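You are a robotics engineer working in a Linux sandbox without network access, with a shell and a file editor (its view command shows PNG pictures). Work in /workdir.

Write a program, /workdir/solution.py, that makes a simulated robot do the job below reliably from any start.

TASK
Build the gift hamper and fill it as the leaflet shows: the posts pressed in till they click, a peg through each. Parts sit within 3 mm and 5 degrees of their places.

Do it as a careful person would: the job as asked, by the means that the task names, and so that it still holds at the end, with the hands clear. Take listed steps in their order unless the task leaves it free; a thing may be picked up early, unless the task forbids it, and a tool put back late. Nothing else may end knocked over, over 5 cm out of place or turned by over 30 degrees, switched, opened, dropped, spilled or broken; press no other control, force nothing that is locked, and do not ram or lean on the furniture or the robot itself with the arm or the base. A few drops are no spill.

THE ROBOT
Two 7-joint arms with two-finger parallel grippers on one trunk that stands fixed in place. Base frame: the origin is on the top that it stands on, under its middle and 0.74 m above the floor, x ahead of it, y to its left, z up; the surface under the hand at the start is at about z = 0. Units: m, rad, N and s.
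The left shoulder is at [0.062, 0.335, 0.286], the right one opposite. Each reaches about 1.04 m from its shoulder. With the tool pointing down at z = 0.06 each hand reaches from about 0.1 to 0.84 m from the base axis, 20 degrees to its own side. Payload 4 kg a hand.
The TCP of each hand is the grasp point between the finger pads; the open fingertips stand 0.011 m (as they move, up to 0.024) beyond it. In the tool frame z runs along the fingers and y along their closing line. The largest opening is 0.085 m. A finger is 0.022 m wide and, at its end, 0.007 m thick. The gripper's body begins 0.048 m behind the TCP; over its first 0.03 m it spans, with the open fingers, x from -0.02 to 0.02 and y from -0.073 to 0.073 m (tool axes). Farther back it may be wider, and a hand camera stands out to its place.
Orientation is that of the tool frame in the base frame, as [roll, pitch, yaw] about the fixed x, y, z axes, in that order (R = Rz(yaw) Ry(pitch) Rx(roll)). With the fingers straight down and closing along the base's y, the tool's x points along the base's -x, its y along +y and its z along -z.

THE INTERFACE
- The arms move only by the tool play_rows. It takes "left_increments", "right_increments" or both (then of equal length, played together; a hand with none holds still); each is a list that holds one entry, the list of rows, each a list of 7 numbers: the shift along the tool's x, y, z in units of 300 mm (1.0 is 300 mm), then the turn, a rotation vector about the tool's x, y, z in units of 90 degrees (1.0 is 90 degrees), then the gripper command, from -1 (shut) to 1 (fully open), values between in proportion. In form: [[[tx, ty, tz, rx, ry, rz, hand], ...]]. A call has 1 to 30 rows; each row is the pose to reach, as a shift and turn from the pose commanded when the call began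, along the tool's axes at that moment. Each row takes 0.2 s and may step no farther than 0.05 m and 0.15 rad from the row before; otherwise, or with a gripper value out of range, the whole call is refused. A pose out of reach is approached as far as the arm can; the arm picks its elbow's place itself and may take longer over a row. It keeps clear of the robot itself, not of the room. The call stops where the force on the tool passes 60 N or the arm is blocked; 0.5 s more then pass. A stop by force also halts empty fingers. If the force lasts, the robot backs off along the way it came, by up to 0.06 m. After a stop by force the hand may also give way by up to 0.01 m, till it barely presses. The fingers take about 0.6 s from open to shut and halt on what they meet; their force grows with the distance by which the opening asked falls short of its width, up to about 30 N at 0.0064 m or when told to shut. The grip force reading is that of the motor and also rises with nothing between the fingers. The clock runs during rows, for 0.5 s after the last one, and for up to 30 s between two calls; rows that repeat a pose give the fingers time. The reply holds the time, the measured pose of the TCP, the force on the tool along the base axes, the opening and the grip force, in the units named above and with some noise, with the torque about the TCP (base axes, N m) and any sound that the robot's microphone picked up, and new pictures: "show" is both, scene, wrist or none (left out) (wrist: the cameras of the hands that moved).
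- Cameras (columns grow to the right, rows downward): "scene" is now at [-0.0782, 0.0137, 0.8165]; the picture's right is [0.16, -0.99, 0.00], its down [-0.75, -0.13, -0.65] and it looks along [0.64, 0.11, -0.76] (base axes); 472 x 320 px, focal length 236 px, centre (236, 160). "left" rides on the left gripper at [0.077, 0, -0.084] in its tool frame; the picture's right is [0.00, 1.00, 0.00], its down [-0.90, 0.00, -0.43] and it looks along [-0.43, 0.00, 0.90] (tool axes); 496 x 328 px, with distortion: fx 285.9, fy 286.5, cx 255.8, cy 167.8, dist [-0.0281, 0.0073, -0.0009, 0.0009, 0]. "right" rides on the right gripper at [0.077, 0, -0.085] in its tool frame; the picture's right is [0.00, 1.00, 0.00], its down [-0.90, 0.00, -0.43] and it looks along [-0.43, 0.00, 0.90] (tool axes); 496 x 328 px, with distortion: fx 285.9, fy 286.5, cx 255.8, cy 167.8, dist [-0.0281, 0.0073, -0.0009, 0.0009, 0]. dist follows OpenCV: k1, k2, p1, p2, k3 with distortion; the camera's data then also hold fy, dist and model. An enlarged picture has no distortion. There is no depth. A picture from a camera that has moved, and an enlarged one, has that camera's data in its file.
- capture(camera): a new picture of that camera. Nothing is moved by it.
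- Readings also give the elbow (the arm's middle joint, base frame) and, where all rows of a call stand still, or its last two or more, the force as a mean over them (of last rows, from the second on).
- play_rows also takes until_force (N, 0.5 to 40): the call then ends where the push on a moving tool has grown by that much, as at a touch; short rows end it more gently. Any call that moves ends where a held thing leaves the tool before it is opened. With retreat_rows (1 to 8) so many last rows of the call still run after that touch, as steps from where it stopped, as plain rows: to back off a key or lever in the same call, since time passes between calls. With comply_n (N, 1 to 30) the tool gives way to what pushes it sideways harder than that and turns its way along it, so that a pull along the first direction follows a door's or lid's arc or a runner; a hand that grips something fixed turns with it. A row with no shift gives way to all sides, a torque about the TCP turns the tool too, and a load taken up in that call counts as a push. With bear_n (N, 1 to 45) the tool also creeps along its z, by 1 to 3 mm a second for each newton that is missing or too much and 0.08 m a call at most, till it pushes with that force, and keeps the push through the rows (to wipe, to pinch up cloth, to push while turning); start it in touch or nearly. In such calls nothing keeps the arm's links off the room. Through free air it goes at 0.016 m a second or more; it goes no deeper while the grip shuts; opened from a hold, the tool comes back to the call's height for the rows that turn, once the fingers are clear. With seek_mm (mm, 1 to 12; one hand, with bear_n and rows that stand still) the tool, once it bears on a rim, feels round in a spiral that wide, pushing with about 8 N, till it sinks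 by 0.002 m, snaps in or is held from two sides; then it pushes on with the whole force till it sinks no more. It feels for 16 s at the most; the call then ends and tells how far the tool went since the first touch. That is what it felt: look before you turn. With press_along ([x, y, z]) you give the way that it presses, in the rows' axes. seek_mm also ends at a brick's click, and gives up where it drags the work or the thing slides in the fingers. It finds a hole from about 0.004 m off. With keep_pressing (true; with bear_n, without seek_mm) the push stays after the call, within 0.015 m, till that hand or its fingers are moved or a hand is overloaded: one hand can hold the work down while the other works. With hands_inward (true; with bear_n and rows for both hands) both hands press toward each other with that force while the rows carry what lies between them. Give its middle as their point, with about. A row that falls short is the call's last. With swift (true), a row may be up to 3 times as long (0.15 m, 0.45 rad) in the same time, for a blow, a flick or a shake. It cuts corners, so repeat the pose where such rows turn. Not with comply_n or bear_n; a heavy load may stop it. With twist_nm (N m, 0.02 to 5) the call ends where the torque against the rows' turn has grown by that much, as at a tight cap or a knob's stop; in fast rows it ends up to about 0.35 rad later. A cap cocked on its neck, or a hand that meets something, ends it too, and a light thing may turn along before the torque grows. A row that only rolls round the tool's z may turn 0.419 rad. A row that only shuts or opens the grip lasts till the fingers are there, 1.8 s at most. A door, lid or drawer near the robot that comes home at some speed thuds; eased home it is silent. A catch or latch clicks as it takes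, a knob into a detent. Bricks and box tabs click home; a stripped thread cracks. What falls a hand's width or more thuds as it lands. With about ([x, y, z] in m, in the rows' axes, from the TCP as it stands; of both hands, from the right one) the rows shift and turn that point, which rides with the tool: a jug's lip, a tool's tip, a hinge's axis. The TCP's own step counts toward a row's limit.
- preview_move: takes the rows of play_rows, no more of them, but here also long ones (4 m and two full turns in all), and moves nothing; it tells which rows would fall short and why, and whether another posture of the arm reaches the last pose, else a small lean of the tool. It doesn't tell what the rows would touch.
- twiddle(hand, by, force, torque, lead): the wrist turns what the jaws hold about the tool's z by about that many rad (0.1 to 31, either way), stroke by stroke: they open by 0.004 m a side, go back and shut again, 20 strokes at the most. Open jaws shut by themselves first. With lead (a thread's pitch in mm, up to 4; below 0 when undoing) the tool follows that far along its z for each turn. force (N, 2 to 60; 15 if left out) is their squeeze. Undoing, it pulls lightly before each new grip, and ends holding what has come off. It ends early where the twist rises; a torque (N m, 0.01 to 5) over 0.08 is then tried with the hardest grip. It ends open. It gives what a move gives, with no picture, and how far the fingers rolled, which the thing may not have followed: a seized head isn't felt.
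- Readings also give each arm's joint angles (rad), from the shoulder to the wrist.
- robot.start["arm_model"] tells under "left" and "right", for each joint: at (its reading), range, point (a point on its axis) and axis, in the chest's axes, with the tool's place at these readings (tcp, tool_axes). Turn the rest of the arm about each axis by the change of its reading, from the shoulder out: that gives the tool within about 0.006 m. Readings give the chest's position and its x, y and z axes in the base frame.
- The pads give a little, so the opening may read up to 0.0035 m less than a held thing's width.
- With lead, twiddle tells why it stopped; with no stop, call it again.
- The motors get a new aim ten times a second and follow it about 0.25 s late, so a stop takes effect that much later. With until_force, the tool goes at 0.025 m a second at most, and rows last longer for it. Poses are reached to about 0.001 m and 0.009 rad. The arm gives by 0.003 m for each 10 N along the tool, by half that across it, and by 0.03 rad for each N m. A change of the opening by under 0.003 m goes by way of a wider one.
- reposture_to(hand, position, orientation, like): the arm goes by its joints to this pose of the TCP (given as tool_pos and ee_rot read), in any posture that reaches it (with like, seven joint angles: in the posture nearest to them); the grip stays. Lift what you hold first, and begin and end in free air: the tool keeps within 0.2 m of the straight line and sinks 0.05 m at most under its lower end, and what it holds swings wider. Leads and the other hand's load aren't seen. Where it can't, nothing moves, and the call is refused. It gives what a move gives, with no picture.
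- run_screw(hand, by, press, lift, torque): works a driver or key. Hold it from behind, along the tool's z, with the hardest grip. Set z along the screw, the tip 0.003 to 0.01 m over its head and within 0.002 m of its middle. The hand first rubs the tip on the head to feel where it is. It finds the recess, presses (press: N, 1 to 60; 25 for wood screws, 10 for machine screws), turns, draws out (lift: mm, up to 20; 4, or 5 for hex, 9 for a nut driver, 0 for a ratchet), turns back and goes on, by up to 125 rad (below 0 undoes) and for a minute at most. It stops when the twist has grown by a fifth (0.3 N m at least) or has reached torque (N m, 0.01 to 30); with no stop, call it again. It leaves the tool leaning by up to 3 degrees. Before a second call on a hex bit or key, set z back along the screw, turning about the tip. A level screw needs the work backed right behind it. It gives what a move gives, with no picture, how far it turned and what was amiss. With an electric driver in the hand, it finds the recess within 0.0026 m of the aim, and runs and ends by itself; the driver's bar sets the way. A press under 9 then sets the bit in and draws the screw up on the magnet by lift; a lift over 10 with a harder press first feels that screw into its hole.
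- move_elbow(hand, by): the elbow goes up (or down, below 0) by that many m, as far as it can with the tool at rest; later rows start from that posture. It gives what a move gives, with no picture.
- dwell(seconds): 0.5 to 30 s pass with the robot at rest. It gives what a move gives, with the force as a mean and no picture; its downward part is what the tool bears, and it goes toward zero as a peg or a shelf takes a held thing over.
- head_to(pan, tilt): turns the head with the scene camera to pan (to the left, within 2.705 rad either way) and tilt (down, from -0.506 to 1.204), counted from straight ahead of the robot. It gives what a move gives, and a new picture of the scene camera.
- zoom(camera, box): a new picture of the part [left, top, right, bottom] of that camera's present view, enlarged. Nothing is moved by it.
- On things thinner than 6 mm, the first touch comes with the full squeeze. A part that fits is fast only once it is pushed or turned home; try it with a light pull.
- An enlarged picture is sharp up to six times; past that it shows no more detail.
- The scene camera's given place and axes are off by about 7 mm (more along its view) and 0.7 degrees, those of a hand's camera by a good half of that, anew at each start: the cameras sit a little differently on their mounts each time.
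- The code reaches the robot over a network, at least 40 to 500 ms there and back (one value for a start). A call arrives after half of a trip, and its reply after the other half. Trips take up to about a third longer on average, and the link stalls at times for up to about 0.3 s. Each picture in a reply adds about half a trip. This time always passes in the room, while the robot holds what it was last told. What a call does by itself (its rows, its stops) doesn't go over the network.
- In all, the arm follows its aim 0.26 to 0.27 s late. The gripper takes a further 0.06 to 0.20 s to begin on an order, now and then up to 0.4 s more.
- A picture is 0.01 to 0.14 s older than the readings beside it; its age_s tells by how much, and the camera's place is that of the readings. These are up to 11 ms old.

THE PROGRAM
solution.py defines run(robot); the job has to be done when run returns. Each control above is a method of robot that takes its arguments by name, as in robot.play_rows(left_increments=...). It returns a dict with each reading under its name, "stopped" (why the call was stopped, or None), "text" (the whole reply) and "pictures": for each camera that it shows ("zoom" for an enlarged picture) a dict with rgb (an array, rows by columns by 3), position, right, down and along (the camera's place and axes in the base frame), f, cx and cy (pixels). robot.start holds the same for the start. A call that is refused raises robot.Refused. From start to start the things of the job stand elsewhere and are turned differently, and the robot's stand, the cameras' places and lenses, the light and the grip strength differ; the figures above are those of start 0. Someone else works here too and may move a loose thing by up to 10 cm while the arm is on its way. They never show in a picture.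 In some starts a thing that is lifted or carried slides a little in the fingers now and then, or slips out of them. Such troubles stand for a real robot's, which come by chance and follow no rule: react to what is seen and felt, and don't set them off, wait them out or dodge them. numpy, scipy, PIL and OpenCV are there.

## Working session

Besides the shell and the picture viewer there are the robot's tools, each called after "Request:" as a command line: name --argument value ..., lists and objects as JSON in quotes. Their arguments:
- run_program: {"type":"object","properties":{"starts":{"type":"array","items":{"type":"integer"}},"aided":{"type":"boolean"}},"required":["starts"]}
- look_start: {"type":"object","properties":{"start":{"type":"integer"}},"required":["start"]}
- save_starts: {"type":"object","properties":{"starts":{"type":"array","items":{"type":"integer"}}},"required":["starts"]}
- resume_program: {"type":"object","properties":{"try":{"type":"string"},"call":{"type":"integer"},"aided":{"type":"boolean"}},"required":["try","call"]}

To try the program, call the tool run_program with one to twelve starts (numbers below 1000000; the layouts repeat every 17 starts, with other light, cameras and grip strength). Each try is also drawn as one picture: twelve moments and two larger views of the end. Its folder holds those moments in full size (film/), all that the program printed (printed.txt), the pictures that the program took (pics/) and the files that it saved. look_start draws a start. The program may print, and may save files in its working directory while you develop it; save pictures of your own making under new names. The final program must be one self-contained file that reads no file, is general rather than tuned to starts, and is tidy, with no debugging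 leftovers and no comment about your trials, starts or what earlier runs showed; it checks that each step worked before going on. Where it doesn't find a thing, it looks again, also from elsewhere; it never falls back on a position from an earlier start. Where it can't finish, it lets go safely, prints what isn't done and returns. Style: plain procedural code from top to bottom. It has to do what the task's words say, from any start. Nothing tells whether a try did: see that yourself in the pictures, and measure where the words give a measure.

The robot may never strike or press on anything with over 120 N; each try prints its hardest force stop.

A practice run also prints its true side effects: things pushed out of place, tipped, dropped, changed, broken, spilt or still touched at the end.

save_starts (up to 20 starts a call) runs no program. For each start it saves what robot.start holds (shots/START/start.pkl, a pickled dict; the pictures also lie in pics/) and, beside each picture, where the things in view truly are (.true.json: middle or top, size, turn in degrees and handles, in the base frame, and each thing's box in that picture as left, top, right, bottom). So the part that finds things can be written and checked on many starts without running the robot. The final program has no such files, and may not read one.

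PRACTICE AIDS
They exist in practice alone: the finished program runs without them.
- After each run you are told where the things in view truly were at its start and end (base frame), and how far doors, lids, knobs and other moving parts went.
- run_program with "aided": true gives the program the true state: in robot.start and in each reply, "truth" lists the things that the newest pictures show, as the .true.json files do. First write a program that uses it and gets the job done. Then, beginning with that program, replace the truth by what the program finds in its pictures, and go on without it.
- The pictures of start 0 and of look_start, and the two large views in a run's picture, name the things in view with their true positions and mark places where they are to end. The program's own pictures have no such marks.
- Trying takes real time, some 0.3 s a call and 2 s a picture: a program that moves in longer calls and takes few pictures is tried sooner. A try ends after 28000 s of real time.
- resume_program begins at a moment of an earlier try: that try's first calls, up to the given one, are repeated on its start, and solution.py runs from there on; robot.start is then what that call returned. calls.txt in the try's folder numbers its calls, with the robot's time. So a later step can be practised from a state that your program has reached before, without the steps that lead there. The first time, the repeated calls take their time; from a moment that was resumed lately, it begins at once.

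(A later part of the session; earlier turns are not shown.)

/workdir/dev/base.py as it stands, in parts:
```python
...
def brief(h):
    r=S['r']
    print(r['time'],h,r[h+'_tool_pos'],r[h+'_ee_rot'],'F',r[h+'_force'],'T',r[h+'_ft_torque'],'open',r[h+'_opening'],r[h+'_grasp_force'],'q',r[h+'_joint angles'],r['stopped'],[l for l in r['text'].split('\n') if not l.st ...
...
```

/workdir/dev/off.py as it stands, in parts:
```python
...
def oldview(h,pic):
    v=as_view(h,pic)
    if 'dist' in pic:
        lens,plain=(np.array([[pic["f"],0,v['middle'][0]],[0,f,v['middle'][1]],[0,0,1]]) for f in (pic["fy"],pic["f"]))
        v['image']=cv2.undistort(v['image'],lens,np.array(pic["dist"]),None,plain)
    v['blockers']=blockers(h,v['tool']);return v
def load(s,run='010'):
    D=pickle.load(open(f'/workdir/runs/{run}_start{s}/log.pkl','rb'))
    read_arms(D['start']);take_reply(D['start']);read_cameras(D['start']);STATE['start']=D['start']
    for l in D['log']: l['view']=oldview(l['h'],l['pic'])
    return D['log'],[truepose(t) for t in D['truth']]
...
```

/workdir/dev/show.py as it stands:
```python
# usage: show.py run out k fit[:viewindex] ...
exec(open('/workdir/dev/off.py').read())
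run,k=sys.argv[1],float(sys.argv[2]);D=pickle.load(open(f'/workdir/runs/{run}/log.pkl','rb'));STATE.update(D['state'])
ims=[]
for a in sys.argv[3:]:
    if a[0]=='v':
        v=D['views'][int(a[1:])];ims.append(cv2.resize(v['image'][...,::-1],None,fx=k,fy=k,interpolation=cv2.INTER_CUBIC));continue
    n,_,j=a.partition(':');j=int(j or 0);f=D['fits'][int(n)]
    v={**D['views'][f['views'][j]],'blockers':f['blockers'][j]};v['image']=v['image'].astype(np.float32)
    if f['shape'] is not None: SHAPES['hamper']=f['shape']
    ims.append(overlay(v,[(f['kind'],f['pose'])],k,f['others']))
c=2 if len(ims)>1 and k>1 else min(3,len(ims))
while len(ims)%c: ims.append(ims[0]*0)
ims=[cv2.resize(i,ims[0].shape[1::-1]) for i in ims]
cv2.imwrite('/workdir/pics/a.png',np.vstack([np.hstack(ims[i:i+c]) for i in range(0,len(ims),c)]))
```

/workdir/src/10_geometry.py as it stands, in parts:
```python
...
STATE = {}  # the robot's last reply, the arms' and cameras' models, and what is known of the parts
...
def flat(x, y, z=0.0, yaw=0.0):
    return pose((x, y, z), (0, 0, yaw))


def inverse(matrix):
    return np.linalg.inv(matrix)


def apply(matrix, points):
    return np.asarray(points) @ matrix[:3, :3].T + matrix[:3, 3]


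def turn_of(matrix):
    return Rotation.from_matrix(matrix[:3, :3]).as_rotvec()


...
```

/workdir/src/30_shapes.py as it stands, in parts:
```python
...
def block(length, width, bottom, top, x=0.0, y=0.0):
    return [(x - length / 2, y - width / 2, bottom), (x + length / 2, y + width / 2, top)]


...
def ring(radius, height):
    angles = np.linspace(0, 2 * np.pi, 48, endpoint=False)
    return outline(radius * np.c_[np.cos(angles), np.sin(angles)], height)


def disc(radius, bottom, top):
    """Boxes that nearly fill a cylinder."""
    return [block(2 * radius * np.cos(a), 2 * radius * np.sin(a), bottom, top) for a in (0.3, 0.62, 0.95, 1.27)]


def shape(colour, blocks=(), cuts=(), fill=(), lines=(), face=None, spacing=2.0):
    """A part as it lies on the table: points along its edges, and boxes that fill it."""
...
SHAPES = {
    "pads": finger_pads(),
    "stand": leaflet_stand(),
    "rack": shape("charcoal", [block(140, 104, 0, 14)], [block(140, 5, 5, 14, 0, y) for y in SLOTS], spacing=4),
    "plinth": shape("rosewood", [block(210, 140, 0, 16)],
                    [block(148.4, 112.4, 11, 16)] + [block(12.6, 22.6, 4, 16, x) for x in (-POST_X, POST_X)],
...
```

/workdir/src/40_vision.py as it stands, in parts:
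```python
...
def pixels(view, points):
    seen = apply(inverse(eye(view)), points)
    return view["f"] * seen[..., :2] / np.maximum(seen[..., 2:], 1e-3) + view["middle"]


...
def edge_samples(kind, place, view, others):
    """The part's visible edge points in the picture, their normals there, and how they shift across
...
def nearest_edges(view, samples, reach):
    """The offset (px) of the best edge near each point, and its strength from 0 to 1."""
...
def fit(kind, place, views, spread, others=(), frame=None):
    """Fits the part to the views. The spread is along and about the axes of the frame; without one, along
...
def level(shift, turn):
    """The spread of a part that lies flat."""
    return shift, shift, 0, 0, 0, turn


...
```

View /workdir/runs/014_start5/film.png

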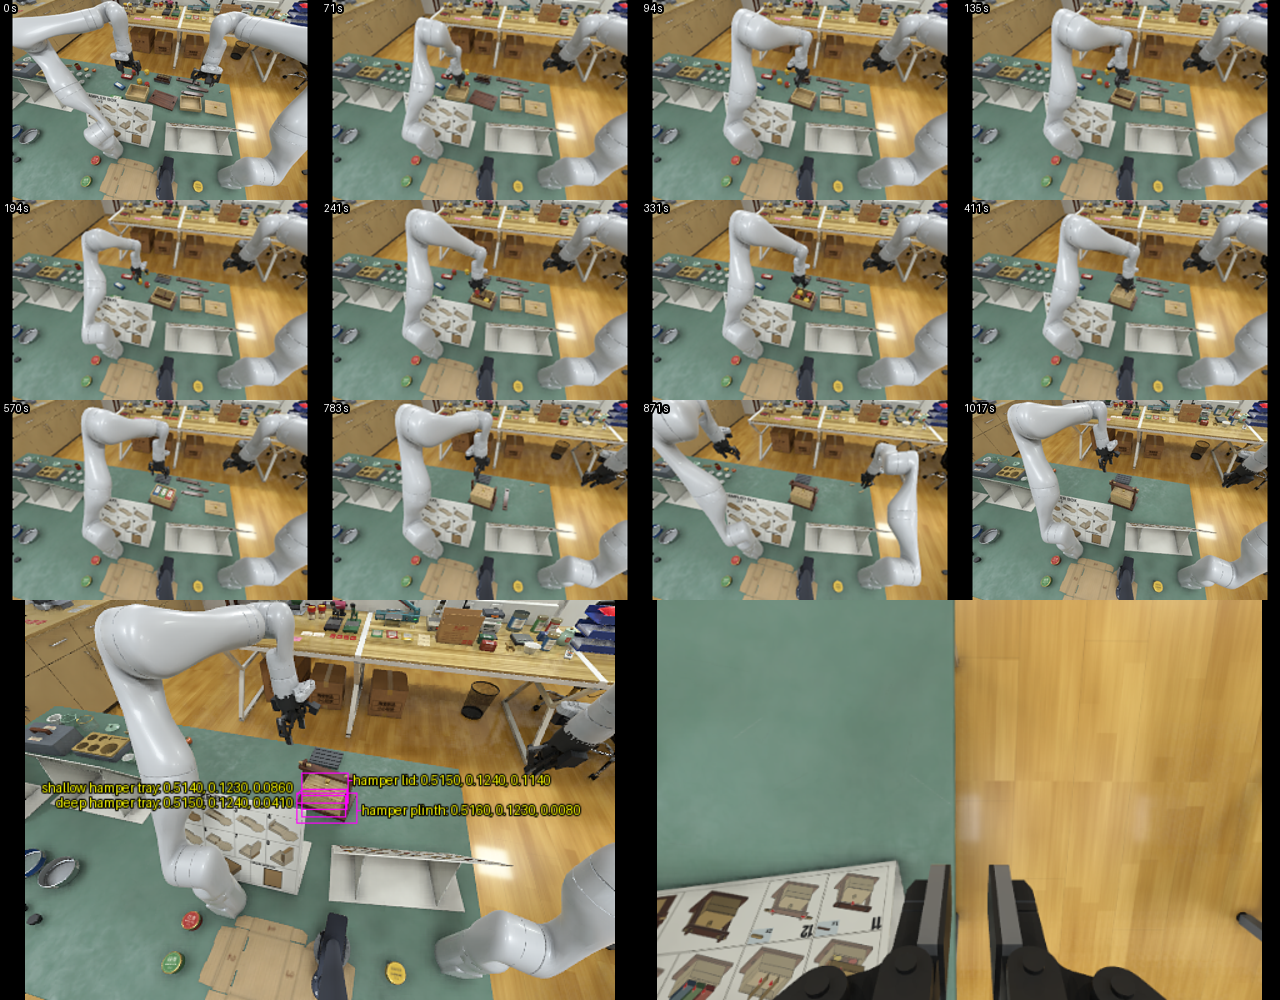

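```bash
cd /workdir && cat > dev/brief.sh <<'E'
#!/bin/bash
# brief.sh run from to : the seating part of the steps
awk -v a="STEP $2 " -v b="STEP $(($3+1)) " 'index($0,a)==1{f=1} index($0,b)==1{f=0} f' /workdir/runs/$1/log.txt | awk '/^STEP|> take|SETBACK|REFUSED/{print; next} /> slide_in/{g=1} /> aim_at|> take/{g=0} /lined up/{l=$0} g&&!/zoom|> let_go|> check/{ if(/slide_in/) print l; else print} /> take|^STEP/{g=0}' | sed 's/ j3=[-0-9.]*//; s/  */ /g' | cut -c1-${4:-250}
E
chmod +x dev/brief.sh; sed -i 's/^awk/awk/' dev/brief.sh; awk '/STEP 14 /{f=1} f' runs/014_start5/log.txt | awk '/^STEP|> take|SETBACK/{print;g=0;next} /> slide_in/{g=1} g&&!/zoom/' | sed 's/ j3=[-0-9.]*//; s/  */ /g' | cut -c1-330; python3 dev/show.py 014_start6 1 62 65 v110
```

```text
STEP 14 post call 412 cpu 54
 > take post right cost=0.9 open=46 grasp=[27.91 -0. 26.64] [ -0. -2791.6 -0. ]
 > slide_in post
 #438 t=661 r n=6 {'until_force': 3} [495.3 15.6 133.5] F [0.5, 2.1, -0.3] T [0.15, -0.07, 0.0] o=33.9/22
 #439 t=663 r n=6 {'until_force': 6} [495.8 15.5 126.1] F [-0.2, 0.4, 3.8] T [0.18, 0.05, 0.05] o=33.9/22
 #440 t=665 r n=8 {'bear_n': 20, 'press_along': [0.94, -0.01, 0.34]} [495.6 16.4 124. ] F [-0.7, -0.6, 19.2] T [0.34, -0.01, 0.03] o=33.9/22 heard: snap
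 #441 t=667 r n=8 {'bear_n': 30, 'press_along': [0.95, 0.0, 0.33]} [495.6 15.7 98.4] F [-1.6, -0.2, 15.7] T [0.37, -0.05, -0.03] o=33.9/22
 #442 t=669 r n=8 {'bear_n': 40, 'press_along': [0.95, -0.0, 0.33]} [495.4 15. 59.1] F [-0.8, -0.6, 17.5] T [0.3, -0.04, 0.02] o=33.9/22
 > let_go
 #443 t=671 r n=1 [495.3 14.9 59.1] F [1.0, 0.2, -0.6] T [-0.02, 0.0, -0.02] o=37.9/0
 #444 t=672 r n=5 [495.5 14.2 110.9] F [0.2, -0.6, -1.0] T [-0.02, 0.01, -0.01] o=38.5/0
 > check_seated post post
 #445 t=674 r n=8 [494.6 8.6 222.5] F [-0.8, -0.2, -0.1] T [-0.01, 0.03, -0.02] o=37.8/0
 #446 t=676 r n=1 [494.7 8.6 222.4] F [0.8, -0.9, -0.3] T [-0.01, 0.0, 0.04] o=85.4/0
 fit[252] hamper v[447] su=0.94 col=1.00 d=[-0.58 0.11 -1.13] [-0.5 -1.3 6.9] at [515.8 122.5 -1.1]
 fit[253] post v[447] su=0.92 col=0.94 d=[ 0.44 -0.19 -0.38] [-1.1 0.8 -0.5] at [501. 42.1 96.2]
 fit[254] post v[447] su=0.92 col=0.94 d=[ 0.48 -0.24 -0.38] [-8.3 3.3 -1. ] at [501.1 42.1 96.2]
STEP 15 post call 447 cpu 56
 > take post left cost=0.0 open=46 grasp=[ 36.55 -0. -13.16] [ 1223.4 -0. -2893.6]
 > slide_in post
 #472 t=721 l n=6 {'until_force': 3} [535.2 227.7 142.8] F [2.4, 0.3, -0.3] T [-0.1, -0.21, 0.03] o=34.0/21
 #473 t=723 l n=6 {'until_force': 6} [535.3 228.9 134.8] F [1.0, -0.6, 5.3] T [-0.1, -0.11, 0.0] o=34.0/21
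 #474 t=725 l n=8 {'bear_n': 20, 'press_along': [0.7, 0.0, 0.72]} [535.7 228.5 132. ] F [-0.8, -0.6, 17.9] T [-0.3, 0.04, -0.02] o=34.0/22 heard: snap
 #475 t=728 l n=8 {'bear_n': 30, 'press_along': [0.71, 0.0, 0.71]} [535.5 228.9 101.5] F [1.4, 0.9, 14.1] T [-0.32, 0.03, 0.01] o=34.0/22
 #476 t=730 l n=8 {'bear_n': 40, 'press_along': [0.7, 0.0, 0.71]} [535.7 229.2 58.2] F [2.0, 1.0, 14.5] T [-0.27, 0.03, 0.04] o=34.0/22
 > let_go
 #477 t=732 l n=1 [535.5 229.2 58.1] F [0.3, 0.0, 0.0] T [0.0, 0.01, 0.01] o=38.2/0
 #478 t=733 l n=5 [534.2 228.3 110.3] F [0.4, 0.1, 0.1] T [0.01, 0.02, -0.01] o=38.2/0
 > check_seated post post
 #479 t=735 l n=8 [538.5 245.1 232.7] F [-0.4, -0.8, 0.6] T [0.04, -0.01, 0.02] o=38.2/0
 #480 t=737 l n=1 [538.5 245. 232.5] F [-0.3, 0.0, 0.3] T [0.0, -0.01, 0.02] o=84.8/0
 fit[269] hamper v[481] su=0.87 col=1.00 d=[ 0.38 0.78 -0.47] [-0. 0.2 5.5] at [514.9 124.4 -0.5]
 fit[270] post v[481] su=0.89 col=0.88 d=[ 0.62 -0.81 1.5 ] [ 0.5 -2.1 -0.6] at [531.8 215.4 97.1]
 fit[271] post v[481] su=0.89 col=0.88 d=[ 0.6 -0.83 1.67] [-1.6 -4.8 -0.2] at [531.8 215.2 97.1]
STEP 16 rail call 481 cpu 58
 > take rail right cost=1.3 open=46 grasp=[-10.04 0. 27.56] [3062.4 0. 700.9]
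 > take rail left cost=0.0 open=46 grasp=[ 0. 0. 25.07] [3141.6 0. 0. ]
 > slide_in rail
 #526 t=813 l n=5 {'until_force': 3} [516.1 128.4 214. ] F [-0.1, -0.2, 0.8] T [0.07, -0.01, 0.05] o=33.8/22 stopped in row 4 (left hand): UF
 #527 t=814 l n=2 [516.5 129. 219.2] F [1.0, -0.1, -1.5] T [0.0, -0.01, 0.03] o=33.8/22
 > aim_at_seat rail
 #528 t=816 l n=4 [514.6 124.4 250.9] F [0.1, -0.3, -1.0] T [0.02, 0.03, 0.01] o=33.8/21
 fit[295] rail v[529] su=0.90 col=0.90 d=[ 0. -0. 0.] [ 0. -0.3 0.4] at [513.9 125. 226.8]
 fit[296] rail v[529] su=0.90 col=0.90 d=[ 0.03 -0. -0.15] [ 0. -3.5 0.4] at [513.9 125.1 226.6]
 fit[297] rail v[529] su=0.90 col=0.90 d=[ 0.04 -0.01 -0.25] [ 0.2 -5.5 0.6] at [513.9 125.1 226.5]
 #530 t=817 l n=4 [515.2 123.4 216.7] F [-0.6, 0.3, -0.5] T [-0.01, 0.0, 0.03] o=33.8/21
 fit[298] rail v[531] su=0.90 col=0.91 d=[0.01 0.05 0.09] [-0. -0.7 -0.4] at [514.8 124.1 192.8]
 fit[299] rail v[531] su=0.90 col=0.91 d=[0.01 0.05 0.13] [-0.1 -1.4 -0.4] at [514.8 124.1 192.8]
 fit[300] rail v[531] su=0.90 col=0.91 d=[0.02 0.05 0.15] [-0.6 -1.1 -0.6] at [514.8 124.1 192.9]
 fit[301] hamper v[503, 529, 531] su=0.87 col=1.00 d=[-0.02 0.01 -0.42] [ 0.3 -0.1 0.4] at [514.8 124.6 -0.4]
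 fit[302] post v[503, 529, 531] su=0.92 col=0.82 d=[ 0.14 -0.08 0.63] [-0.1 -0.1 -0. ] at [500.2 43.2 96.7]
 fit[303] post v[503, 529, 531] su=0.70 col=0.92 d=[ 0.04 -0.48 0.75] [ 0.2 -0.1 -0.1] at [531.7 216.2 96.6]
 #532 t=819 l n=2 [516.6 128. 215.4] F [-0.6, 0.3, -0.4] T [-0.02, -0.04, -0.02] o=33.8/22
 #533 t=820 l n=2 [516.3 128.2 215.6] F [-0.7, 0.4, -1.5] T [0.01, 0.0, 0.02] o=33.8/22
 #534 t=821 l n=2 [516.2 128.2 215.3] F [0.8, 0.8, -1.0] T [0.03, 0.01, -0.01] o=33.8/22
 #535 t=822 l n=2 [515.8 129. 215.1] F [-0.1, -0.3, -0.9] T [0.02, 0.01, 0.0] o=33.8/21
 lined up [ 0.39 -0.14 -0.15] [-3.6 -0.7 0.9]
 > slide_in rail
 #536 t=824 l n=6 {'until_force': 3} [515.6 129. 214. ] F [0.1, 1.0, 0.8] T [0.05, 0.0, 0.01] o=33.8/22 stopped in row 5 (left hand): UF
 #537 t=825 l n=2 [515.4 129. 220.5] F [0.0, 0.4, -1.4] T [0.02, 0.01, 0.02] o=33.8/22
 > aim_at_seat rail
 #538 t=826 l n=4 [514.7 124. 249.3] F [0.3, 0.0, -1.4] T [0.02, 0.0, 0.02] o=33.8/22
 fit[304] rail v[539] su=0.89 col=0.91 d=[ 0. -0.04 -0.03] [ 0. -0.2 0.4] at [514.2 124.7 225.4]
 fit[305] rail v[539] su=0.89 col=0.91 d=[ 0.03 -0.04 -0.22] [ 0. -3.7 0.4] at [514.2 124.7 225.2]
 fit[306] rail v[539] su=0.89 col=0.91 d=[ 0.04 -0.04 -0.34] [ 0.5 -6. 0.7] at [514.2 124.7 225.1]
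 #540 t=828 l n=4 [515.4 124.6 217.1] F [-0.6, -0.4, -0.1] T [0.03, 0.0, 0.01] o=33.8/22
 fit[307] rail v[541] su=0.91 col=0.90 d=[ 0. 0. -0.01] [-0. -0.3 0.1] at [514.8 124.9 193.1]
 fit[308] rail v[541] su=0.91 col=0.90 d=[ 0.03 0. -0.18] [ 0. -3.6 0.2] at [514.8 125. 193. ]
 fit[309] rail v[541] su=0.91 col=0.90 d=[ 0.04 -0. -0.28] [ 0.1 -5.6 0.3] at [514.8 125. 192.9]
 fit[310] hamper v[503, 539, 541] su=0.87 col=1.00 d=[-0.01 -0.03 -0.44] [ 0.3 -0.1 -0.3] at [514.8 124.5 -0.4]
 fit[311] post v[503, 539, 541] su=0.92 col=0.82 d=[ 0.14 -0.08 0.63] [-0.1 -0.1 -0. ] at [500.2 43.2 96.7]
 fit[312] post v[503, 539, 541] su=0.70 col=0.92 d=[ 0.04 -0.44 0.75] [ 0.2 -0.1 -0.1] at [531.7 216.2 96.6]
 #542 t=829 l n=2 [515.8 128.8 215.2] F [0.5, 0.2, -1.3] T [-0.02, -0.01, -0.01] o=33.8/21
 lined up [ 0.2 -0.07 -0.23] [-1.6 6.7 0.4]
 > slide_in rail
 #543 t=831 l n=6 {'until_force': 3} [516.9 128.6 214.1] F [0.1, -0.4, 0.1] T [0.04, 0.02, -0.01] o=33.8/22 stopped in row 5 (left hand): UF
 #544 t=846 l n=3 {'bear_n': 8, 'press_along': [0.0, -0.0, 1.0], 'seek_mm': 2} [515.5 121.9 179.3] F [-0.9, -0.1, 0.9] T [-0.02, 0.0, 0.0] o=33.8/22 the left tool went since the first touch: [-0.0018, -0.0062, -0.0346] stopped in row 3 (left hand): it sank and bears again, or is held from two sides; the commanded pose is now the
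 #545 t=847 l n=1 {'until_force': 6} [515.5 121.9 179.3] F [-1.5, 0.6, 1.9] T [-0.02, -0.02, 0.0] o=33.8/21
 > let_go
 #546 t=849 l n=1 [515.4 122. 177. ] F [0.0, 0.6, -0.3] T [-0.03, -0.01, -0.02] o=38.1/0
 #547 t=850 l n=5 [516.1 121.2 236.6] F [-0.6, -0.1, 0.5] T [-0.03, -0.05, 0.01] o=38.1/0
 > check_seated rail rail
 #548 t=852 l n=5 [520.6 150.6 282.4] F [0.3, 0.7, -0.3] T [0.02, 0.0, 0.01] o=38.1/0
 #549 t=853 l n=1 [520.6 150.7 282.3] F [0.4, 0.4, -0.4] T [0.01, -0.04, -0.01] o=84.8/0
 fit[313] hamper v[550] su=0.80 col=1.00 d=[-0.3 -0.32 -0.26] [ 0.5 -0.3 -0.4] at [515. 124.2 -0.3]
 fit[314] rail v[550] su=0.95 col=0.91 d=[-0.44 -0.46 -0.02] [ 0.1 -2.2 1.9] at [515.5 123.6 155.7]
 fit[315] rail v[550] su=0.94 col=0.91 d=[-0.45 -0.45 0.39] [ 1.1 -8. 1.9] at [515.5 123.6 156.1]
STEP 17 peg call 550 cpu 67
 > take peg right cost=0.5 open=21 grasp=[-20. 0. 25.32] [3141.6 0. 0. ]
 > slide_in peg
 #574 t=894 r n=5 {'until_force': 3} [491.6 -6.9 195.3] F [-0.8, 0.3, 0.7] T [0.01, -0.04, -0.06] o=8.7/22
 #575 t=898 r n=15 {'until_force': 6} [497.4 20.2 195.2] F [-0.9, -0.5, 0.8] T [0.02, 0.01, 0.0] o=8.7/22 stopped in row 15 (right hand): UF
 > let_go
 #576 t=899 r n=1 [497.4 20.2 195.2] F [0.0, 0.1, 0.5] T [0.02, 0.04, 0.05] o=13.1/0
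 #577 t=901 r n=4 [497.2 21.2 255.5] F [0.1, -0.2, -0.2] T [0.01, -0.01, -0.01] o=13.1/0
 > check_seated peg peg
 #578 t=902 r n=5 [494.7 10.8 297.1] F [0.1, 0.0, 0.5] T [-0.01, 0.03, 0.01] o=13.1/0
 #579 t=904 r n=1 [494.4 10.8 296.8] F [0.4, 0.2, -0.8] T [-0.02, 0.0, 0.0] o=85.0/0
 fit[330] hamper v[580] su=0.89 col=1.00 d=[ 0.05 -0.35 0.11] [ 2.1 -0. -2.4] at [516.6 124.1 0.1]
 fit[331] peg v[580] su=0.65 col=0.92 d=[0.01 0.16 0.08] [-0.1 0. 1.6] at [501.4 37.4 170.8]
 fit[332] peg v[580] su=0.65 col=0.92 d=[0.51 0.16 1.79] [-1.7 -4.2 3.2] at [501.5 37.9 172.5]
STEP 18 peg call 580 cpu 69
 > take peg right cost=1.1 open=21 grasp=[-20. 0. 25.32] [3141.6 0. 0. ]
 > take peg left cost=0.6 open=21 grasp=[22.89 -0. 26.47] [ -0. -3021.6 -0. ]
 > slide_in peg
 #621 t=971 l n=6 {'until_force': 3} [539.4 255.8 194.8] F [0.2, 2.3, 4.5] T [-0.09, 0.0, -0.01] o=9.1/22
 #622 t=972 l n=2 [540. 259. 194.3] F [-0.5, -1.6, 5.0] T [-0.18, 0.05, 0.01] o=9.1/22
 > aim_at_seat peg
 #623 t=973 l n=5 [540.9 259.7 227. ] F [0.0, -0.5, 0.3] T [-0.01, 0.01, 0.0] o=9.1/22
 fit[355] peg v[624] su=0.66 col=0.77 d=[ 0.21 -0.03 0.12] [-0.8 0.5 -0.3] at [537.4 244.4 203. ]
 fit[356] peg v[624] su=0.67 col=0.75 d=[ 0.13 -0.05 1.61] [-2.6 7.1 -0.2] at [537.4 244.3 204.5]
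 fit[357] peg v[624] su=0.63 col=0.73 d=[ 0.17 -0.13 3.62] [-10. -51.9 -0.6] at [537.5 244.3 206.5]
 #625 t=975 l n=3 [538.9 258.2 197.8] F [-0.4, -0.9, 0.6] T [0.0, 0.01, 0.01] o=9.1/22
 fit[358] peg v[626] su=0.67 col=0.74 d=[ 0.81 -0.01 0.14] [-0.7 0.9 0. ] at [536.1 243.6 174.2]
 fit[359] peg v[626] su=0.67 col=0.73 d=[ 0.63 -0.05 1.91] [-2.6 2.4 -0. ] at [536.1 243.4 176. ]
 fit[360] peg v[626] su=0.69 col=0.70 d=[ 0.64 -0.11 3.03] [ -9.8 -24.8 -0.9] at [536.2 243.4 177.1]
 fit[361] hamper v[601, 624, 626] su=0.78 col=1.00 d=[ 0.1 0.01 -0.16] [ 3.3 1.2 -1.3] at [514.6 123.8 -0.2]
 fit[362] post v[601, 624, 626] su=0.66 col=0.91 d=[-0.05 -0.05 0.01] [ 0.2 -0. -0. ] at [532.1 216.3 96.7]
 #627 t=977 l n=2 [540.4 257.4 194.5] F [-0.9, 0.5, 0.9] T [0.02, 0.0, -0.03] o=9.1/22
 lined up [ 0.32 -0.23 -0.74] [1.5 0.7 3.3]
 > slide_in peg
 #628 t=978 l n=5 {'until_force': 3} [541.2 254.3 194.4] F [-0.3, -0.9, 2.5] T [-0.08, 0.01, -0.02] o=9.1/22 stopped in row 5 (left hand): UF
 #629 t=980 l n=16 {'until_force': 6} [539.7 247.9 195. ] F [-0.8, 1.1, 2.7] T [-0.02, -0.04, 0.02] o=9.1/22 stopped in row 6 (left hand): UF
 #630 t=982 l n=13 {'until_force': 6} [538.8 244.1 195.2] F [-0.7, 0.0, 2.3] T [0.03, 0.02, -0.03] o=9.1/22 stopped in row 6 (left hand): UF
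 #631 t=983 l n=11 {'until_force': 6} [538.3 242.2 195.2] F [-0.5, -2.0, 3.2] T [0.08, -0.03, -0.02] o=9.1/22 stopped in row 5 (left hand): UF
 #632 t=985 l n=3 [542. 263. 193.5] F [-0.9, 0.3, 1.0] T [-0.05, 0.02, 0.03] o=9.1/22
 > aim_at_seat peg
 #633 t=986 l n=5 [541.8 258.8 230.4] F [0.4, 0.2, 0.4] T [0.01, 0.0, 0.0] o=9.1/22
 fit[363] peg v[634] su=0.69 col=0.73 d=[-0.44 0.01 0.14] [-0.8 0.2 -0.1] at [538.6 243.7 207. ]
 fit[364] peg v[634] su=0.68 col=0.72 d=[-1.09 -0.01 1.47] [-2.5 7.3 -0.2] at [538.5 243. 208.3]
 fit[365] peg v[634] su=0.66 col=0.71 d=[-1.24 -0.08 3.76] [ -7. -38.7 -2. ] at [538.5 242.9 210.6]
 #635 t=988 l n=4 [539.3 256.6 195. ] F [0.4, -0.3, 0.0] T [-0.02, -0.02, -0.01] o=9.1/22
 fit[366] peg v[636] su=0.65 col=0.74 d=[-1.06 -0.02 0.05] [-0.9 0.1 -0.4] at [535.9 240.3 171.8]
 fit[367] peg v[636] su=0.68 col=0.73 d=[-1.77 -0.06 1.07] [-3.4 -1.6 -0.1] at [535.8 239.7 172.8]
 fit[368] peg v[636] su=0.70 col=0.73 d=[-1.87 -0.13 1.31] [-14.8 -5.1 -0.3] at [535.9 239.5 173.1]
 fit[369] hamper v[601, 634, 636] su=0.82 col=1.00 d=[0.06 0.1 0. ] [ 4. 1.3 -1.4] at [514.5 123.9 0. ]
 fit[370] post v[601, 634, 636] su=0.65 col=0.91 d=[ 0.07 -0.04 0.51] [-0.1 -0.1 -0. ] at [532.1 215.8 97. ]
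 #637 t=990 l n=2 [541.3 257.8 194.1] F [0.2, -0.3, 0.9] T [0.01, -0.01, 0.01] o=9.1/22
 lined up [ 0.81 -0.8 -0.25] [-0. -2. 2.2]
 > slide_in peg
 #638 t=991 l n=5 {'until_force': 3} [540.6 254.5 194.1] F [0.2, 0.4, 2.0] T [-0.04, -0.01, 0.02] o=9.1/22
 #639 t=993 l n=15 {'until_force': 6} [538.5 245.4 195. ] F [0.2, -0.8, 2.8] T [0.03, 0.01, -0.01] o=9.1/21 stopped in row 8 (left hand): UF
 #640 t=995 l n=11 {'until_force': 6} [538.6 244.9 194.9] F [-0.7, -0.4, 3.5] T [0.04, 0.01, 0.01] o=9.1/22 stopped in row 4 (left hand): UF
 #641 t=996 l n=11 {'until_force': 6} [538.2 242.8 195.1] F [0.6, 1.1, 1.1] T [0.14, -0.04, -0.01] o=9.1/22 stopped in row 6 (left hand): UF
 #642 t=998 l n=3 [543.4 263.9 195.1] F [0.2, -0.3, 0.8] T [-0.03, 0.0, 0.01] o=9.1/22
 > aim_at_seat peg
 #643 t=999 l n=5 [539.2 260.7 226.5] F [-0.4, 0.4, -0.3] T [0.03, -0.03, -0.02] o=9.1/22
 fit[371] peg v[644] su=0.66 col=0.77 d=[ 0.03 -0.01 0.08] [-0.8 0.4 -0.3] at [535.6 244.7 203.4]
 fit[372] peg v[644] su=0.66 col=0.77 d=[-0.71 -0.04 1.11] [-2.7 1.8 -0.1] at [535.5 244. 204.4]
 fit[373] peg v[644] su=0.63 col=0.74 d=[ 0.21 -0.1 2.9 ] [ -8.8 -64. -0.1] at [535.8 244.8 206.2]
 #645 t=1001 l n=4 [541.3 257.9 197.4] F [0.8, 0.4, 0.5] T [0.0, -0.01, 0.02] o=9.1/22
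 fit[374] peg v[646] su=0.67 col=0.76 d=[-0.12 -0.02 0.1 ] [-0.8 0.5 -0.2] at [537.9 241.5 174.4]
 fit[375] peg v[646] su=0.63 col=0.73 d=[ 1.51 -0.05 2.01] [-2.2 2.7 0.1] at [538.2 243.1 176.3]
 fit[376] peg v[646] su=0.69 col=0.72 d=[ 0.79 -0.1 3.01] [ -7.4 -36.1 -0.4] at [538.2 242.4 177.3]
 fit[377] hamper v[601, 644, 646] su=0.86 col=1.00 d=[-0.06 0.14 -0.01] [ 3.9 1. -1.6] at [514.4 123.9 -0. ]
 fit[378] post v[601, 644, 646] su=0.76 col=0.91 d=[-0.05 -0.02 0.05] [-0. -0. -0.] at [532.2 216.2 96.8]
 #647 t=1002 l n=2 [540.6 258.1 194.6] F [-0.1, -1.2, 2.6] T [-0.1, 0.02, 0.03] o=9.1/22
 #648 t=1004 l n=2 [541.3 259. 194.4] F [-0.9, -1.1, 4.1] T [-0.16, 0.01, -0.03] o=9.1/22
 lined up [ 0.09 -0.55 -0.87] [-1.6 2. 3.4]
 > slide_in peg
 #649 t=1005 l n=5 {'until_force': 3} [541.7 257.9 194.4] F [0.1, -0.2, 2.5] T [-0.08, 0.02, 0.01] o=9.1/22 stopped in row 4 (left hand): UF
 #650 t=1011 l n=3 {'bear_n': 8, 'press_along': [1.0, 0.0, 0.07], 'seek_mm': 2} [534.7 226.5 196.6] F [0.6, 0.9, 0.9] T [-0.03, 0.0, -0.01] o=9.1/22 the left tool went since the first touch: [-0.0039, -0.0154, 0.0012] stopped in row 3 (left hand): it sank and bears again, or is held from two sides; the commanded pose is now the 
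 #651 t=1012 l n=2 {'until_force': 6} [534.8 226.3 196.6] F [-0.1, 3.1, 0.1] T [0.1, 0.0, 0.0] o=9.1/22
 > let_go
 #652 t=1013 l n=1 [535.4 226. 196.8] F [1.5, 3.6, 0.7] T [0.05, -0.08, -0.02] o=12.9/0
 #653 t=1014 l n=5 [532.6 224.6 255.6] F [0.7, 0.5, -0.1] T [-0.02, 0.01, -0.01] o=13.4/0
 > check_seated peg peg
 #654 t=1016 l n=5 [540.8 238.9 299.3] F [-0.4, -0.3, -0.7] T [0.01, -0.01, 0.03] o=13.4/0
 #655 t=1017 l n=1 [540.7 238.8 299.1] F [0.1, 0.5, -0.4] T [-0.03, -0.01, -0.02] o=84.8/0
 fit[379] hamper v[656] su=0.92 col=1.00 d=[-0.94 -0.29 -0.05] [2.5 0.4 0.5] at [514.5 122.9 -0.1]
 fit[380] peg v[656] su=0.61 col=0.91 d=[1.06 0.35 0.05] [-0.4 0.1 2.6] at [531. 210.5 170.6]
 fit[381] peg v[656] su=0.60 col=0.92 d=[1.19 0.35 0.53] [-5.6 1.2 6.1] at [531. 210.6 171. ]
END call 656 cpu 76.042335879
```

View /workdir/pics/a.png

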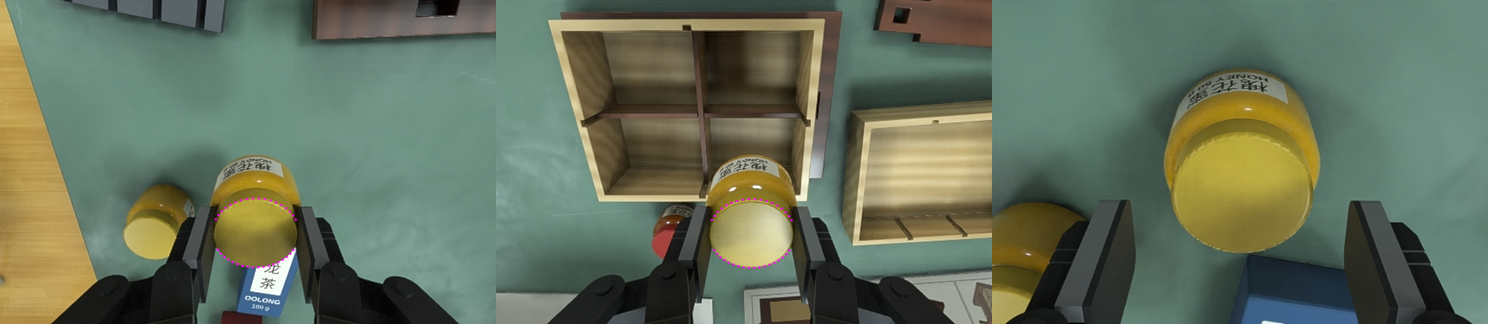

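```bash
cd /workdir && grep -n "fit.* peg v" runs/014_start5/log.txt | sed 's/  */ /g' | cut -c1-130 | sed -n '1,5p;14,30p'; grep -o "j3=[-0-9.]*" runs/014_start5/log.txt | cut -c4- | sort -n | sed -n '1p;$p'; python3 - <<'E'
exec(open('/workdir/dev/off.py').read())
D=pickle.load(open('runs/014_start5/log.pkl','rb'));STATE.update(D['state'])
ims=[]
F=[f for f in D['fits'] if f['kind']=='peg'];seen=set()
for f in F:
    n=f['views'][0]
    if n in seen: continue
    seen.add(n);v=D['views'][n];p=pixels(v,apply(f['pose'],SHAPES['peg']['corners']));c=p.mean(0);r=np.ptp(p,axis=0).max()*0.62
    k=330/(2*r);M=np.array([[k,0,165-k*c[0]],[0,k,165-k*c[1]]]);im=cv2.warpAffine(v['image'][...,::-1],M,(330,330),flags=cv2.INTER_CUBIC)
    cv2.putText(im,str(n),(5,20),0,0.6,(255,255,255));ims.append(im)
ims=[ims[i] for i in (0,1,2,4,5,len(ims)-10,len(ims)-8,len(ims)-1)]
cv2.imwrite('pics/a.png',np.vstack([np.hstack(ims[:4]),np.hstack(ims[4:])]))
E
```

```text
1040: fit[317] peg v[557] su=0.69 col=0.97 d=[-0.47 -0.66 0. ] [ 0. 0. -2.8] at [ 718.4 -351.8 0. ]
1043: fit[318] peg v[559] su=0.63 col=0.96 d=[-0.03 0.12 0. ] [ 0. -0. 4.8] at [ 718.4 -351.7 0. ]
1052: fit[319] peg v[566] su=0.56 col=0.85 d=[-1.34 -0.09 0.38] [ 0.1 -0.8 -0.6] at [ 719.6 -349.7 61.5]
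1053: fit[320] peg v[566] su=0.57 col=0.85 d=[-0.83 -0.08 1.63] [ 0.2 -16.9 -0.8] at [ 719.9 -350.1 62.7]
1054: fit[321] peg v[566] su=0.55 col=0.81 d=[-1.28 -0.06 4.45] [-0.3 77. -4.2] at [ 719.6 -349.7 65.5]
1091: fit[333] peg v[583] su=0.67 col=0.97 d=[ 0.33 -0.52 0. ] [0. 0. 1.8] at [ 783.4 -274.4 0. ]
1094: fit[334] peg v[585] su=0.64 col=0.96 d=[-0.26 0.06 0. ] [ 0. -0. 1.5] at [ 783.4 -274.1 0. ]
1103: fit[335] peg v[592] su=0.54 col=0.84 d=[-1.27 -0.1 0.39] [-0. -0.9 -0.8] at [ 783.7 -273.6 59.6]
1104: fit[336] peg v[592] su=0.55 col=0.83 d=[-0.59 -0.08 1.8 ] [ -0.3 -18.3 -1.2] at [ 784. -274.2 61. ]
1105: fit[337] peg v[592] su=0.56 col=0.79 d=[-0.75 -0.08 4.98] [-2.7 72.5 -3.8] at [ 783.9 -274.1 64.2]
1109: fit[338] peg v[594] su=0.58 col=0.85 d=[-0.17 -0.03 0.21] [-0.2 -0.5 -0.7] at [ 568.1 -180.4 39.2]
1110: fit[339] peg v[594] su=0.63 col=0.85 d=[ 0.57 -0.03 1.6 ] [ -1.2 -13.3 -1. ] at [ 568.8 -180.4 40.6]
1111: fit[340] peg v[594] su=0.62 col=0.85 d=[ 1.07 -0.07 2.3 ] [ -8.9 -28. -3.8] at [ 569.3 -180.4 41.3]
1125: fit[342] peg v[604] su=0.62 col=0.89 d=[-5.85 -3.42 0. ] [ 0. -0. -4.8] at [ 575.8 -176.6 0. ]
1128: fit[343] peg v[606] su=0.55 col=0.87 d=[ 0.17 -0.08 0. ] [-0. 0. 1.8] at [ 575.7 -176.5 0. ]
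1137: fit[344] peg v[613] su=0.49 col=0.80 d=[-0.84 0.1 0.06] [0.1 0. 0. ] at [ 575.7 -177.5 58.8]
1138: fit[345] peg v[613] su=0.61 col=0.78 d=[4.51 0.09 2.55] [ 0.1 13.5 -0.3] at [ 570.3 -177.5 61.4]
1139: fit[346] peg v[613] su=0.69 col=0.77 d=[ 3.98 -0.1 3.67] [-16.7 49.2 -2.6] at [ 570.9 -177.3 62.5]
1144: fit[347] peg v[615] su=0.65 col=0.80 d=[-0.03 -0.06 -0.06] [-0.4 0.1 -0.1] at [536.1 241.5 203.7]
1145: fit[348] peg v[615] su=0.64 col=0.79 d=[ 0.04 -0.06 -0.52] [-1.6 4.3 0.1] at [536.1 241.6 203.2]
1146: fit[349] peg v[615] su=0.62 col=0.79 d=[ 0.2 -0.11 -0.44] [-9.1 -9.8 1.2] at [536.1 241.7 203.3]
1149: fit[350] peg v[617] su=0.62 col=0.75 d=[ 0.44 -0.03 0.02] [-0.5 0.3 0.4] at [536.3 243.2 174.4]
-0.55
0.40
```

View /workdir/pics/a.png

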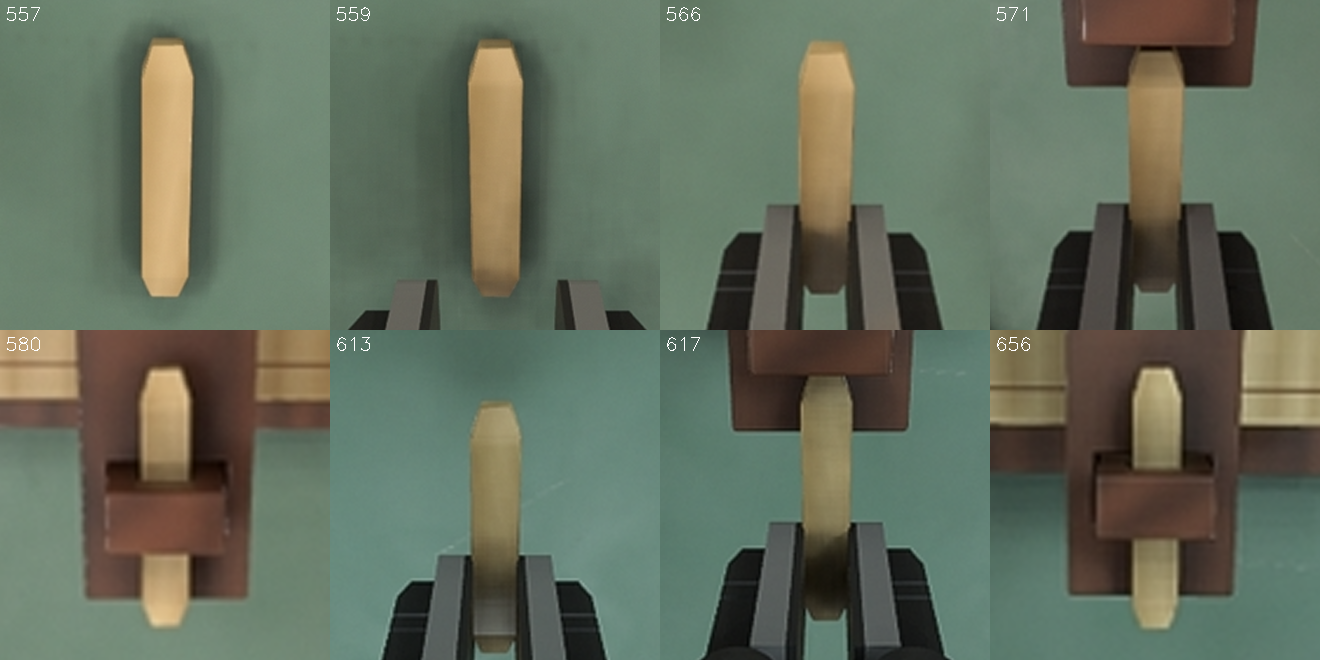

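```bash
cd /workdir && export OMP_NUM_THREADS=1 OPENBLAS_NUM_THREADS=1 && cat > dev/t11.py <<'E'
exec(open('/workdir/dev/off.py').read())
def peg(L=25,T=19,w=4.5,t=2.5):
    lines=[]
    for e,s,u in itertools.product((-1,1),repeat=3):
        m=np.array([e,s,u])
        for a,b,o in (((0,w,w),(T,w,w),(0,1,1)),((T,w,w),(L,t,t),(0.3,1,1)),((L,0,t),(L,t,t),(1,0,1)),((L,t,0),(L,t,t),(1,1,0))):
            lines.append(np.array([a,b,o])*m+[[0,0,4.5],[0,0,4.5],[0,0,0]])
    return shape("bamboo",fill=[block(2*T,9,0,9),block(2*L,2*t,4.5-t,4.5+t)],lines=lines,spacing=0.7)
def getv(D,f,j=0):
    v={**D['views'][f['views'][j]],'blockers':f['blockers'][j],'clear':None};v['image']=v['image'].astype(np.float32);return v
D=pickle.load(open('runs/014_start5/log.pkl','rb'));STATE.update(D['state'])
F=[D['fits'][i] for i in (317,318,333,334,342,343)]
def score(m):
    SHAPES['peg']=m;tot=[];ps=[]
    for f in F:
        v=getv(D,f);p,su=fit('peg',f['pose'],[v],level(0.003,0.02));s=edge_samples('peg',p,v,[]);o,st=nearest_edges(v,s,2)
        tot.append((su,np.sum(st/(1+(o/0.5)**2))/len(o)));ps.append((inverse(f['pose'])@p)[:2,3]*1000)
    return np.mean(tot,0).round(3),np.round(ps,1).tolist()
b=dict(L=25,T=19,w=4.5,t=2.5);print(score(peg()))
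for k,vals in (('L',(24.5,25.5)),('T',(18,20,21)),('w',(4.35,4.65)),('t',(2.2,2.8,3.1))):
    for x in vals: print(k,x,score(peg(**{**b,k:x}))[0])
# jar rings
J=[]
for r in ('014_start5','014_start3','014_start6'):
    E=pickle.load(open(f'runs/{r}/log.pkl','rb'))
    for f in E['fits']:
        if 'jar' in f['kind'] and f['frame'] is None and abs(f['pose'][2,3])<1e-4: J.append((E['state'],getv(E,f),f))
print(len(J))
for z in (0,1,2,3,4,26,28,29,30,31,32,33,34):
    row=[]
    for r in np.arange(18,25.1,0.5):
        SHAPES['x']=shape('red',fill=disc(r-0.3,z-0.2,z+0.2) + disc(19.6,z+0.3,41.7),lines=ring(r,z));t=[]
        for st,v,f in J:
            STATE.update(st);s=edge_samples('x',f['pose'],v,[])
            if len(s['at']): o,g=nearest_edges(v,s,2);t.append(np.sum(g/(1+(o/0.7)**2)))
        row.append(np.mean(t))
    print(z,np.round(row).astype(int))
E
python3 dev/t11.py
```

```text
(array([0.824, 0.455]), [[-0.0, 0.0], [-0.1, 0.0], [0.0, 0.0], [0.0, 0.0], [6.2, 0.0], [6.2, -0.0]])
L 24.5 [0.807 0.466]
L 25.5 [0.839 0.475]
T 18 [0.746 0.401]
T 20 [0.848 0.478]
T 21 [0.856 0.494]
w 4.35 [0.682 0.308]
w 4.65 [0.889 0.525]
t 2.2 [0.773 0.435]
t 2.8 [0.849 0.476]
t 3.1 [0.856 0.488]
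12
0 [ 2  3  3  5  5  5  6  6  5  5  9 10  7  4  4]
1 [ 1  3  4  4  5  6  5  6  5  4  7 12  9  5  4]
2 [ 2  3  4  4  5  5  6  6  5  4  5 12 11  5  4]
3 [ 2  3  4  4  4  5  5  6  6  5  4  8 15  6  4]
4 [ 2  3  4  4  5  5  6  6  6  5  4  6 15  9  4]
26 [ 2  3  5  6  6  5  6  6  6  5  5  7 13  8  7]
28 [ 2  4  5  6  7  6  6  7  5  4  6 12 11  6  6]
29 [ 1  4  6  6  8  7  6  6  5  4  8 11 11  7  6]
30 [ 1  3  7  8  8  7  7  6  5  5  9 10 10  9  6]
31 [ 1  2  5  9  8  7  7  6  5  7  9  9 10  9  8]
32 [ 1  2  3  8 12  7  7  6  6  9  8  8  9 10  8]
33 [ 2  2  2  4 13  9  7  7  8  9  8  8  9  9  8]
34 [ 2  3  2  3  9 13  7  7 10  9  9  9  8  8  8]
```

```bash
cd /workdir && export OMP_NUM_THREADS=1 OPENBLAS_NUM_THREADS=1 && python3 - <<'E'
src=open('dev/t11.py').read().split("b=dict(L")[0]
exec(src)
F=[D['fits'][i] for i in (317,318,333,334,342,343)]
F[4]=dict(F[4],pose=F[4]['pose']@flat(0.006,0));F[5]=dict(F[5],pose=F[5]['pose']@flat(0.006,0))
from scipy.optimize import minimize
r=minimize(lambda x:-score(peg(*x))[0][1],[25.2,20.3,4.65,2.9],method='Nelder-Mead',options=dict(maxfev=70,initial_simplex=np.array([25.2,20.3,4.65,2.9])+np.r_[np.zeros((1,4)),np.diag([.4,.6,.1,.25])]))
print(r.x.round(2),score(peg(*r.x)))
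SHAPES['peg']=peg(*r.x)
for i in (319,335,338,344,347,350):
    f=D['fits'][i];v=getv(D,f)
    for sp in [(0.0007, 0.0004, 0.0004, 0.004, 0.005, 0.004),(0.006,0.0004,0.006,0.024,0.09,0.012)]:
        p,su=fit('peg',f['start'],[v],sp,(),f['frame']);d=inverse(f['start'])@p;print(i,round(su,2),(d[:3,3]*1000).round(1),(turn_of(d)*1000).round(0),end=' | ')
    print()
E
```

```text
[25.06 19.58  4.64  2.81] (array([0.917, 0.597]), [[-0.1, -0.1], [-0.1, -0.0], [-0.1, -0.1], [-0.1, -0.1], [0.1, -0.1], [0.2, -0.0]])
319 0.83 [-1.2 -0.   0.2] [ 1. -0. -1.] | 319 0.85 [-1.5 -0.3  0.3] [-26.  -9.  -2.] | 
335 0.83 [-1.3 -0.   0.2] [ 1. -1. -2.] | 335 0.85 [-1.3 -0.3  0.4] [-27.  -9.  -2.] | 
338 0.83 [-0.2  0.  -0.1] [ 1. -1. -1.] | 338 0.83 [-0.3  0.2 -0.3] [18. -4. -7.] | 
344 0.66 [0.6 0.1 0.1] [-0.  0. -0.] | 344 0.92 [4.9 0.1 3. ] [  3. -29.  -3.] | 
347 0.92 [ 0.1 -0.  -0.1] [-0. -1. -0.] | 347 0.92 [ 1.2 -0.  -3.4] [ -4. -39.  -2.] | 
350 0.88 [ 0.4  0.  -0.1] [ 0. -0. -0.] | 350 0.88 [ 1.4  0.  -3. ] [ -4. -20.  -0.] | 
```

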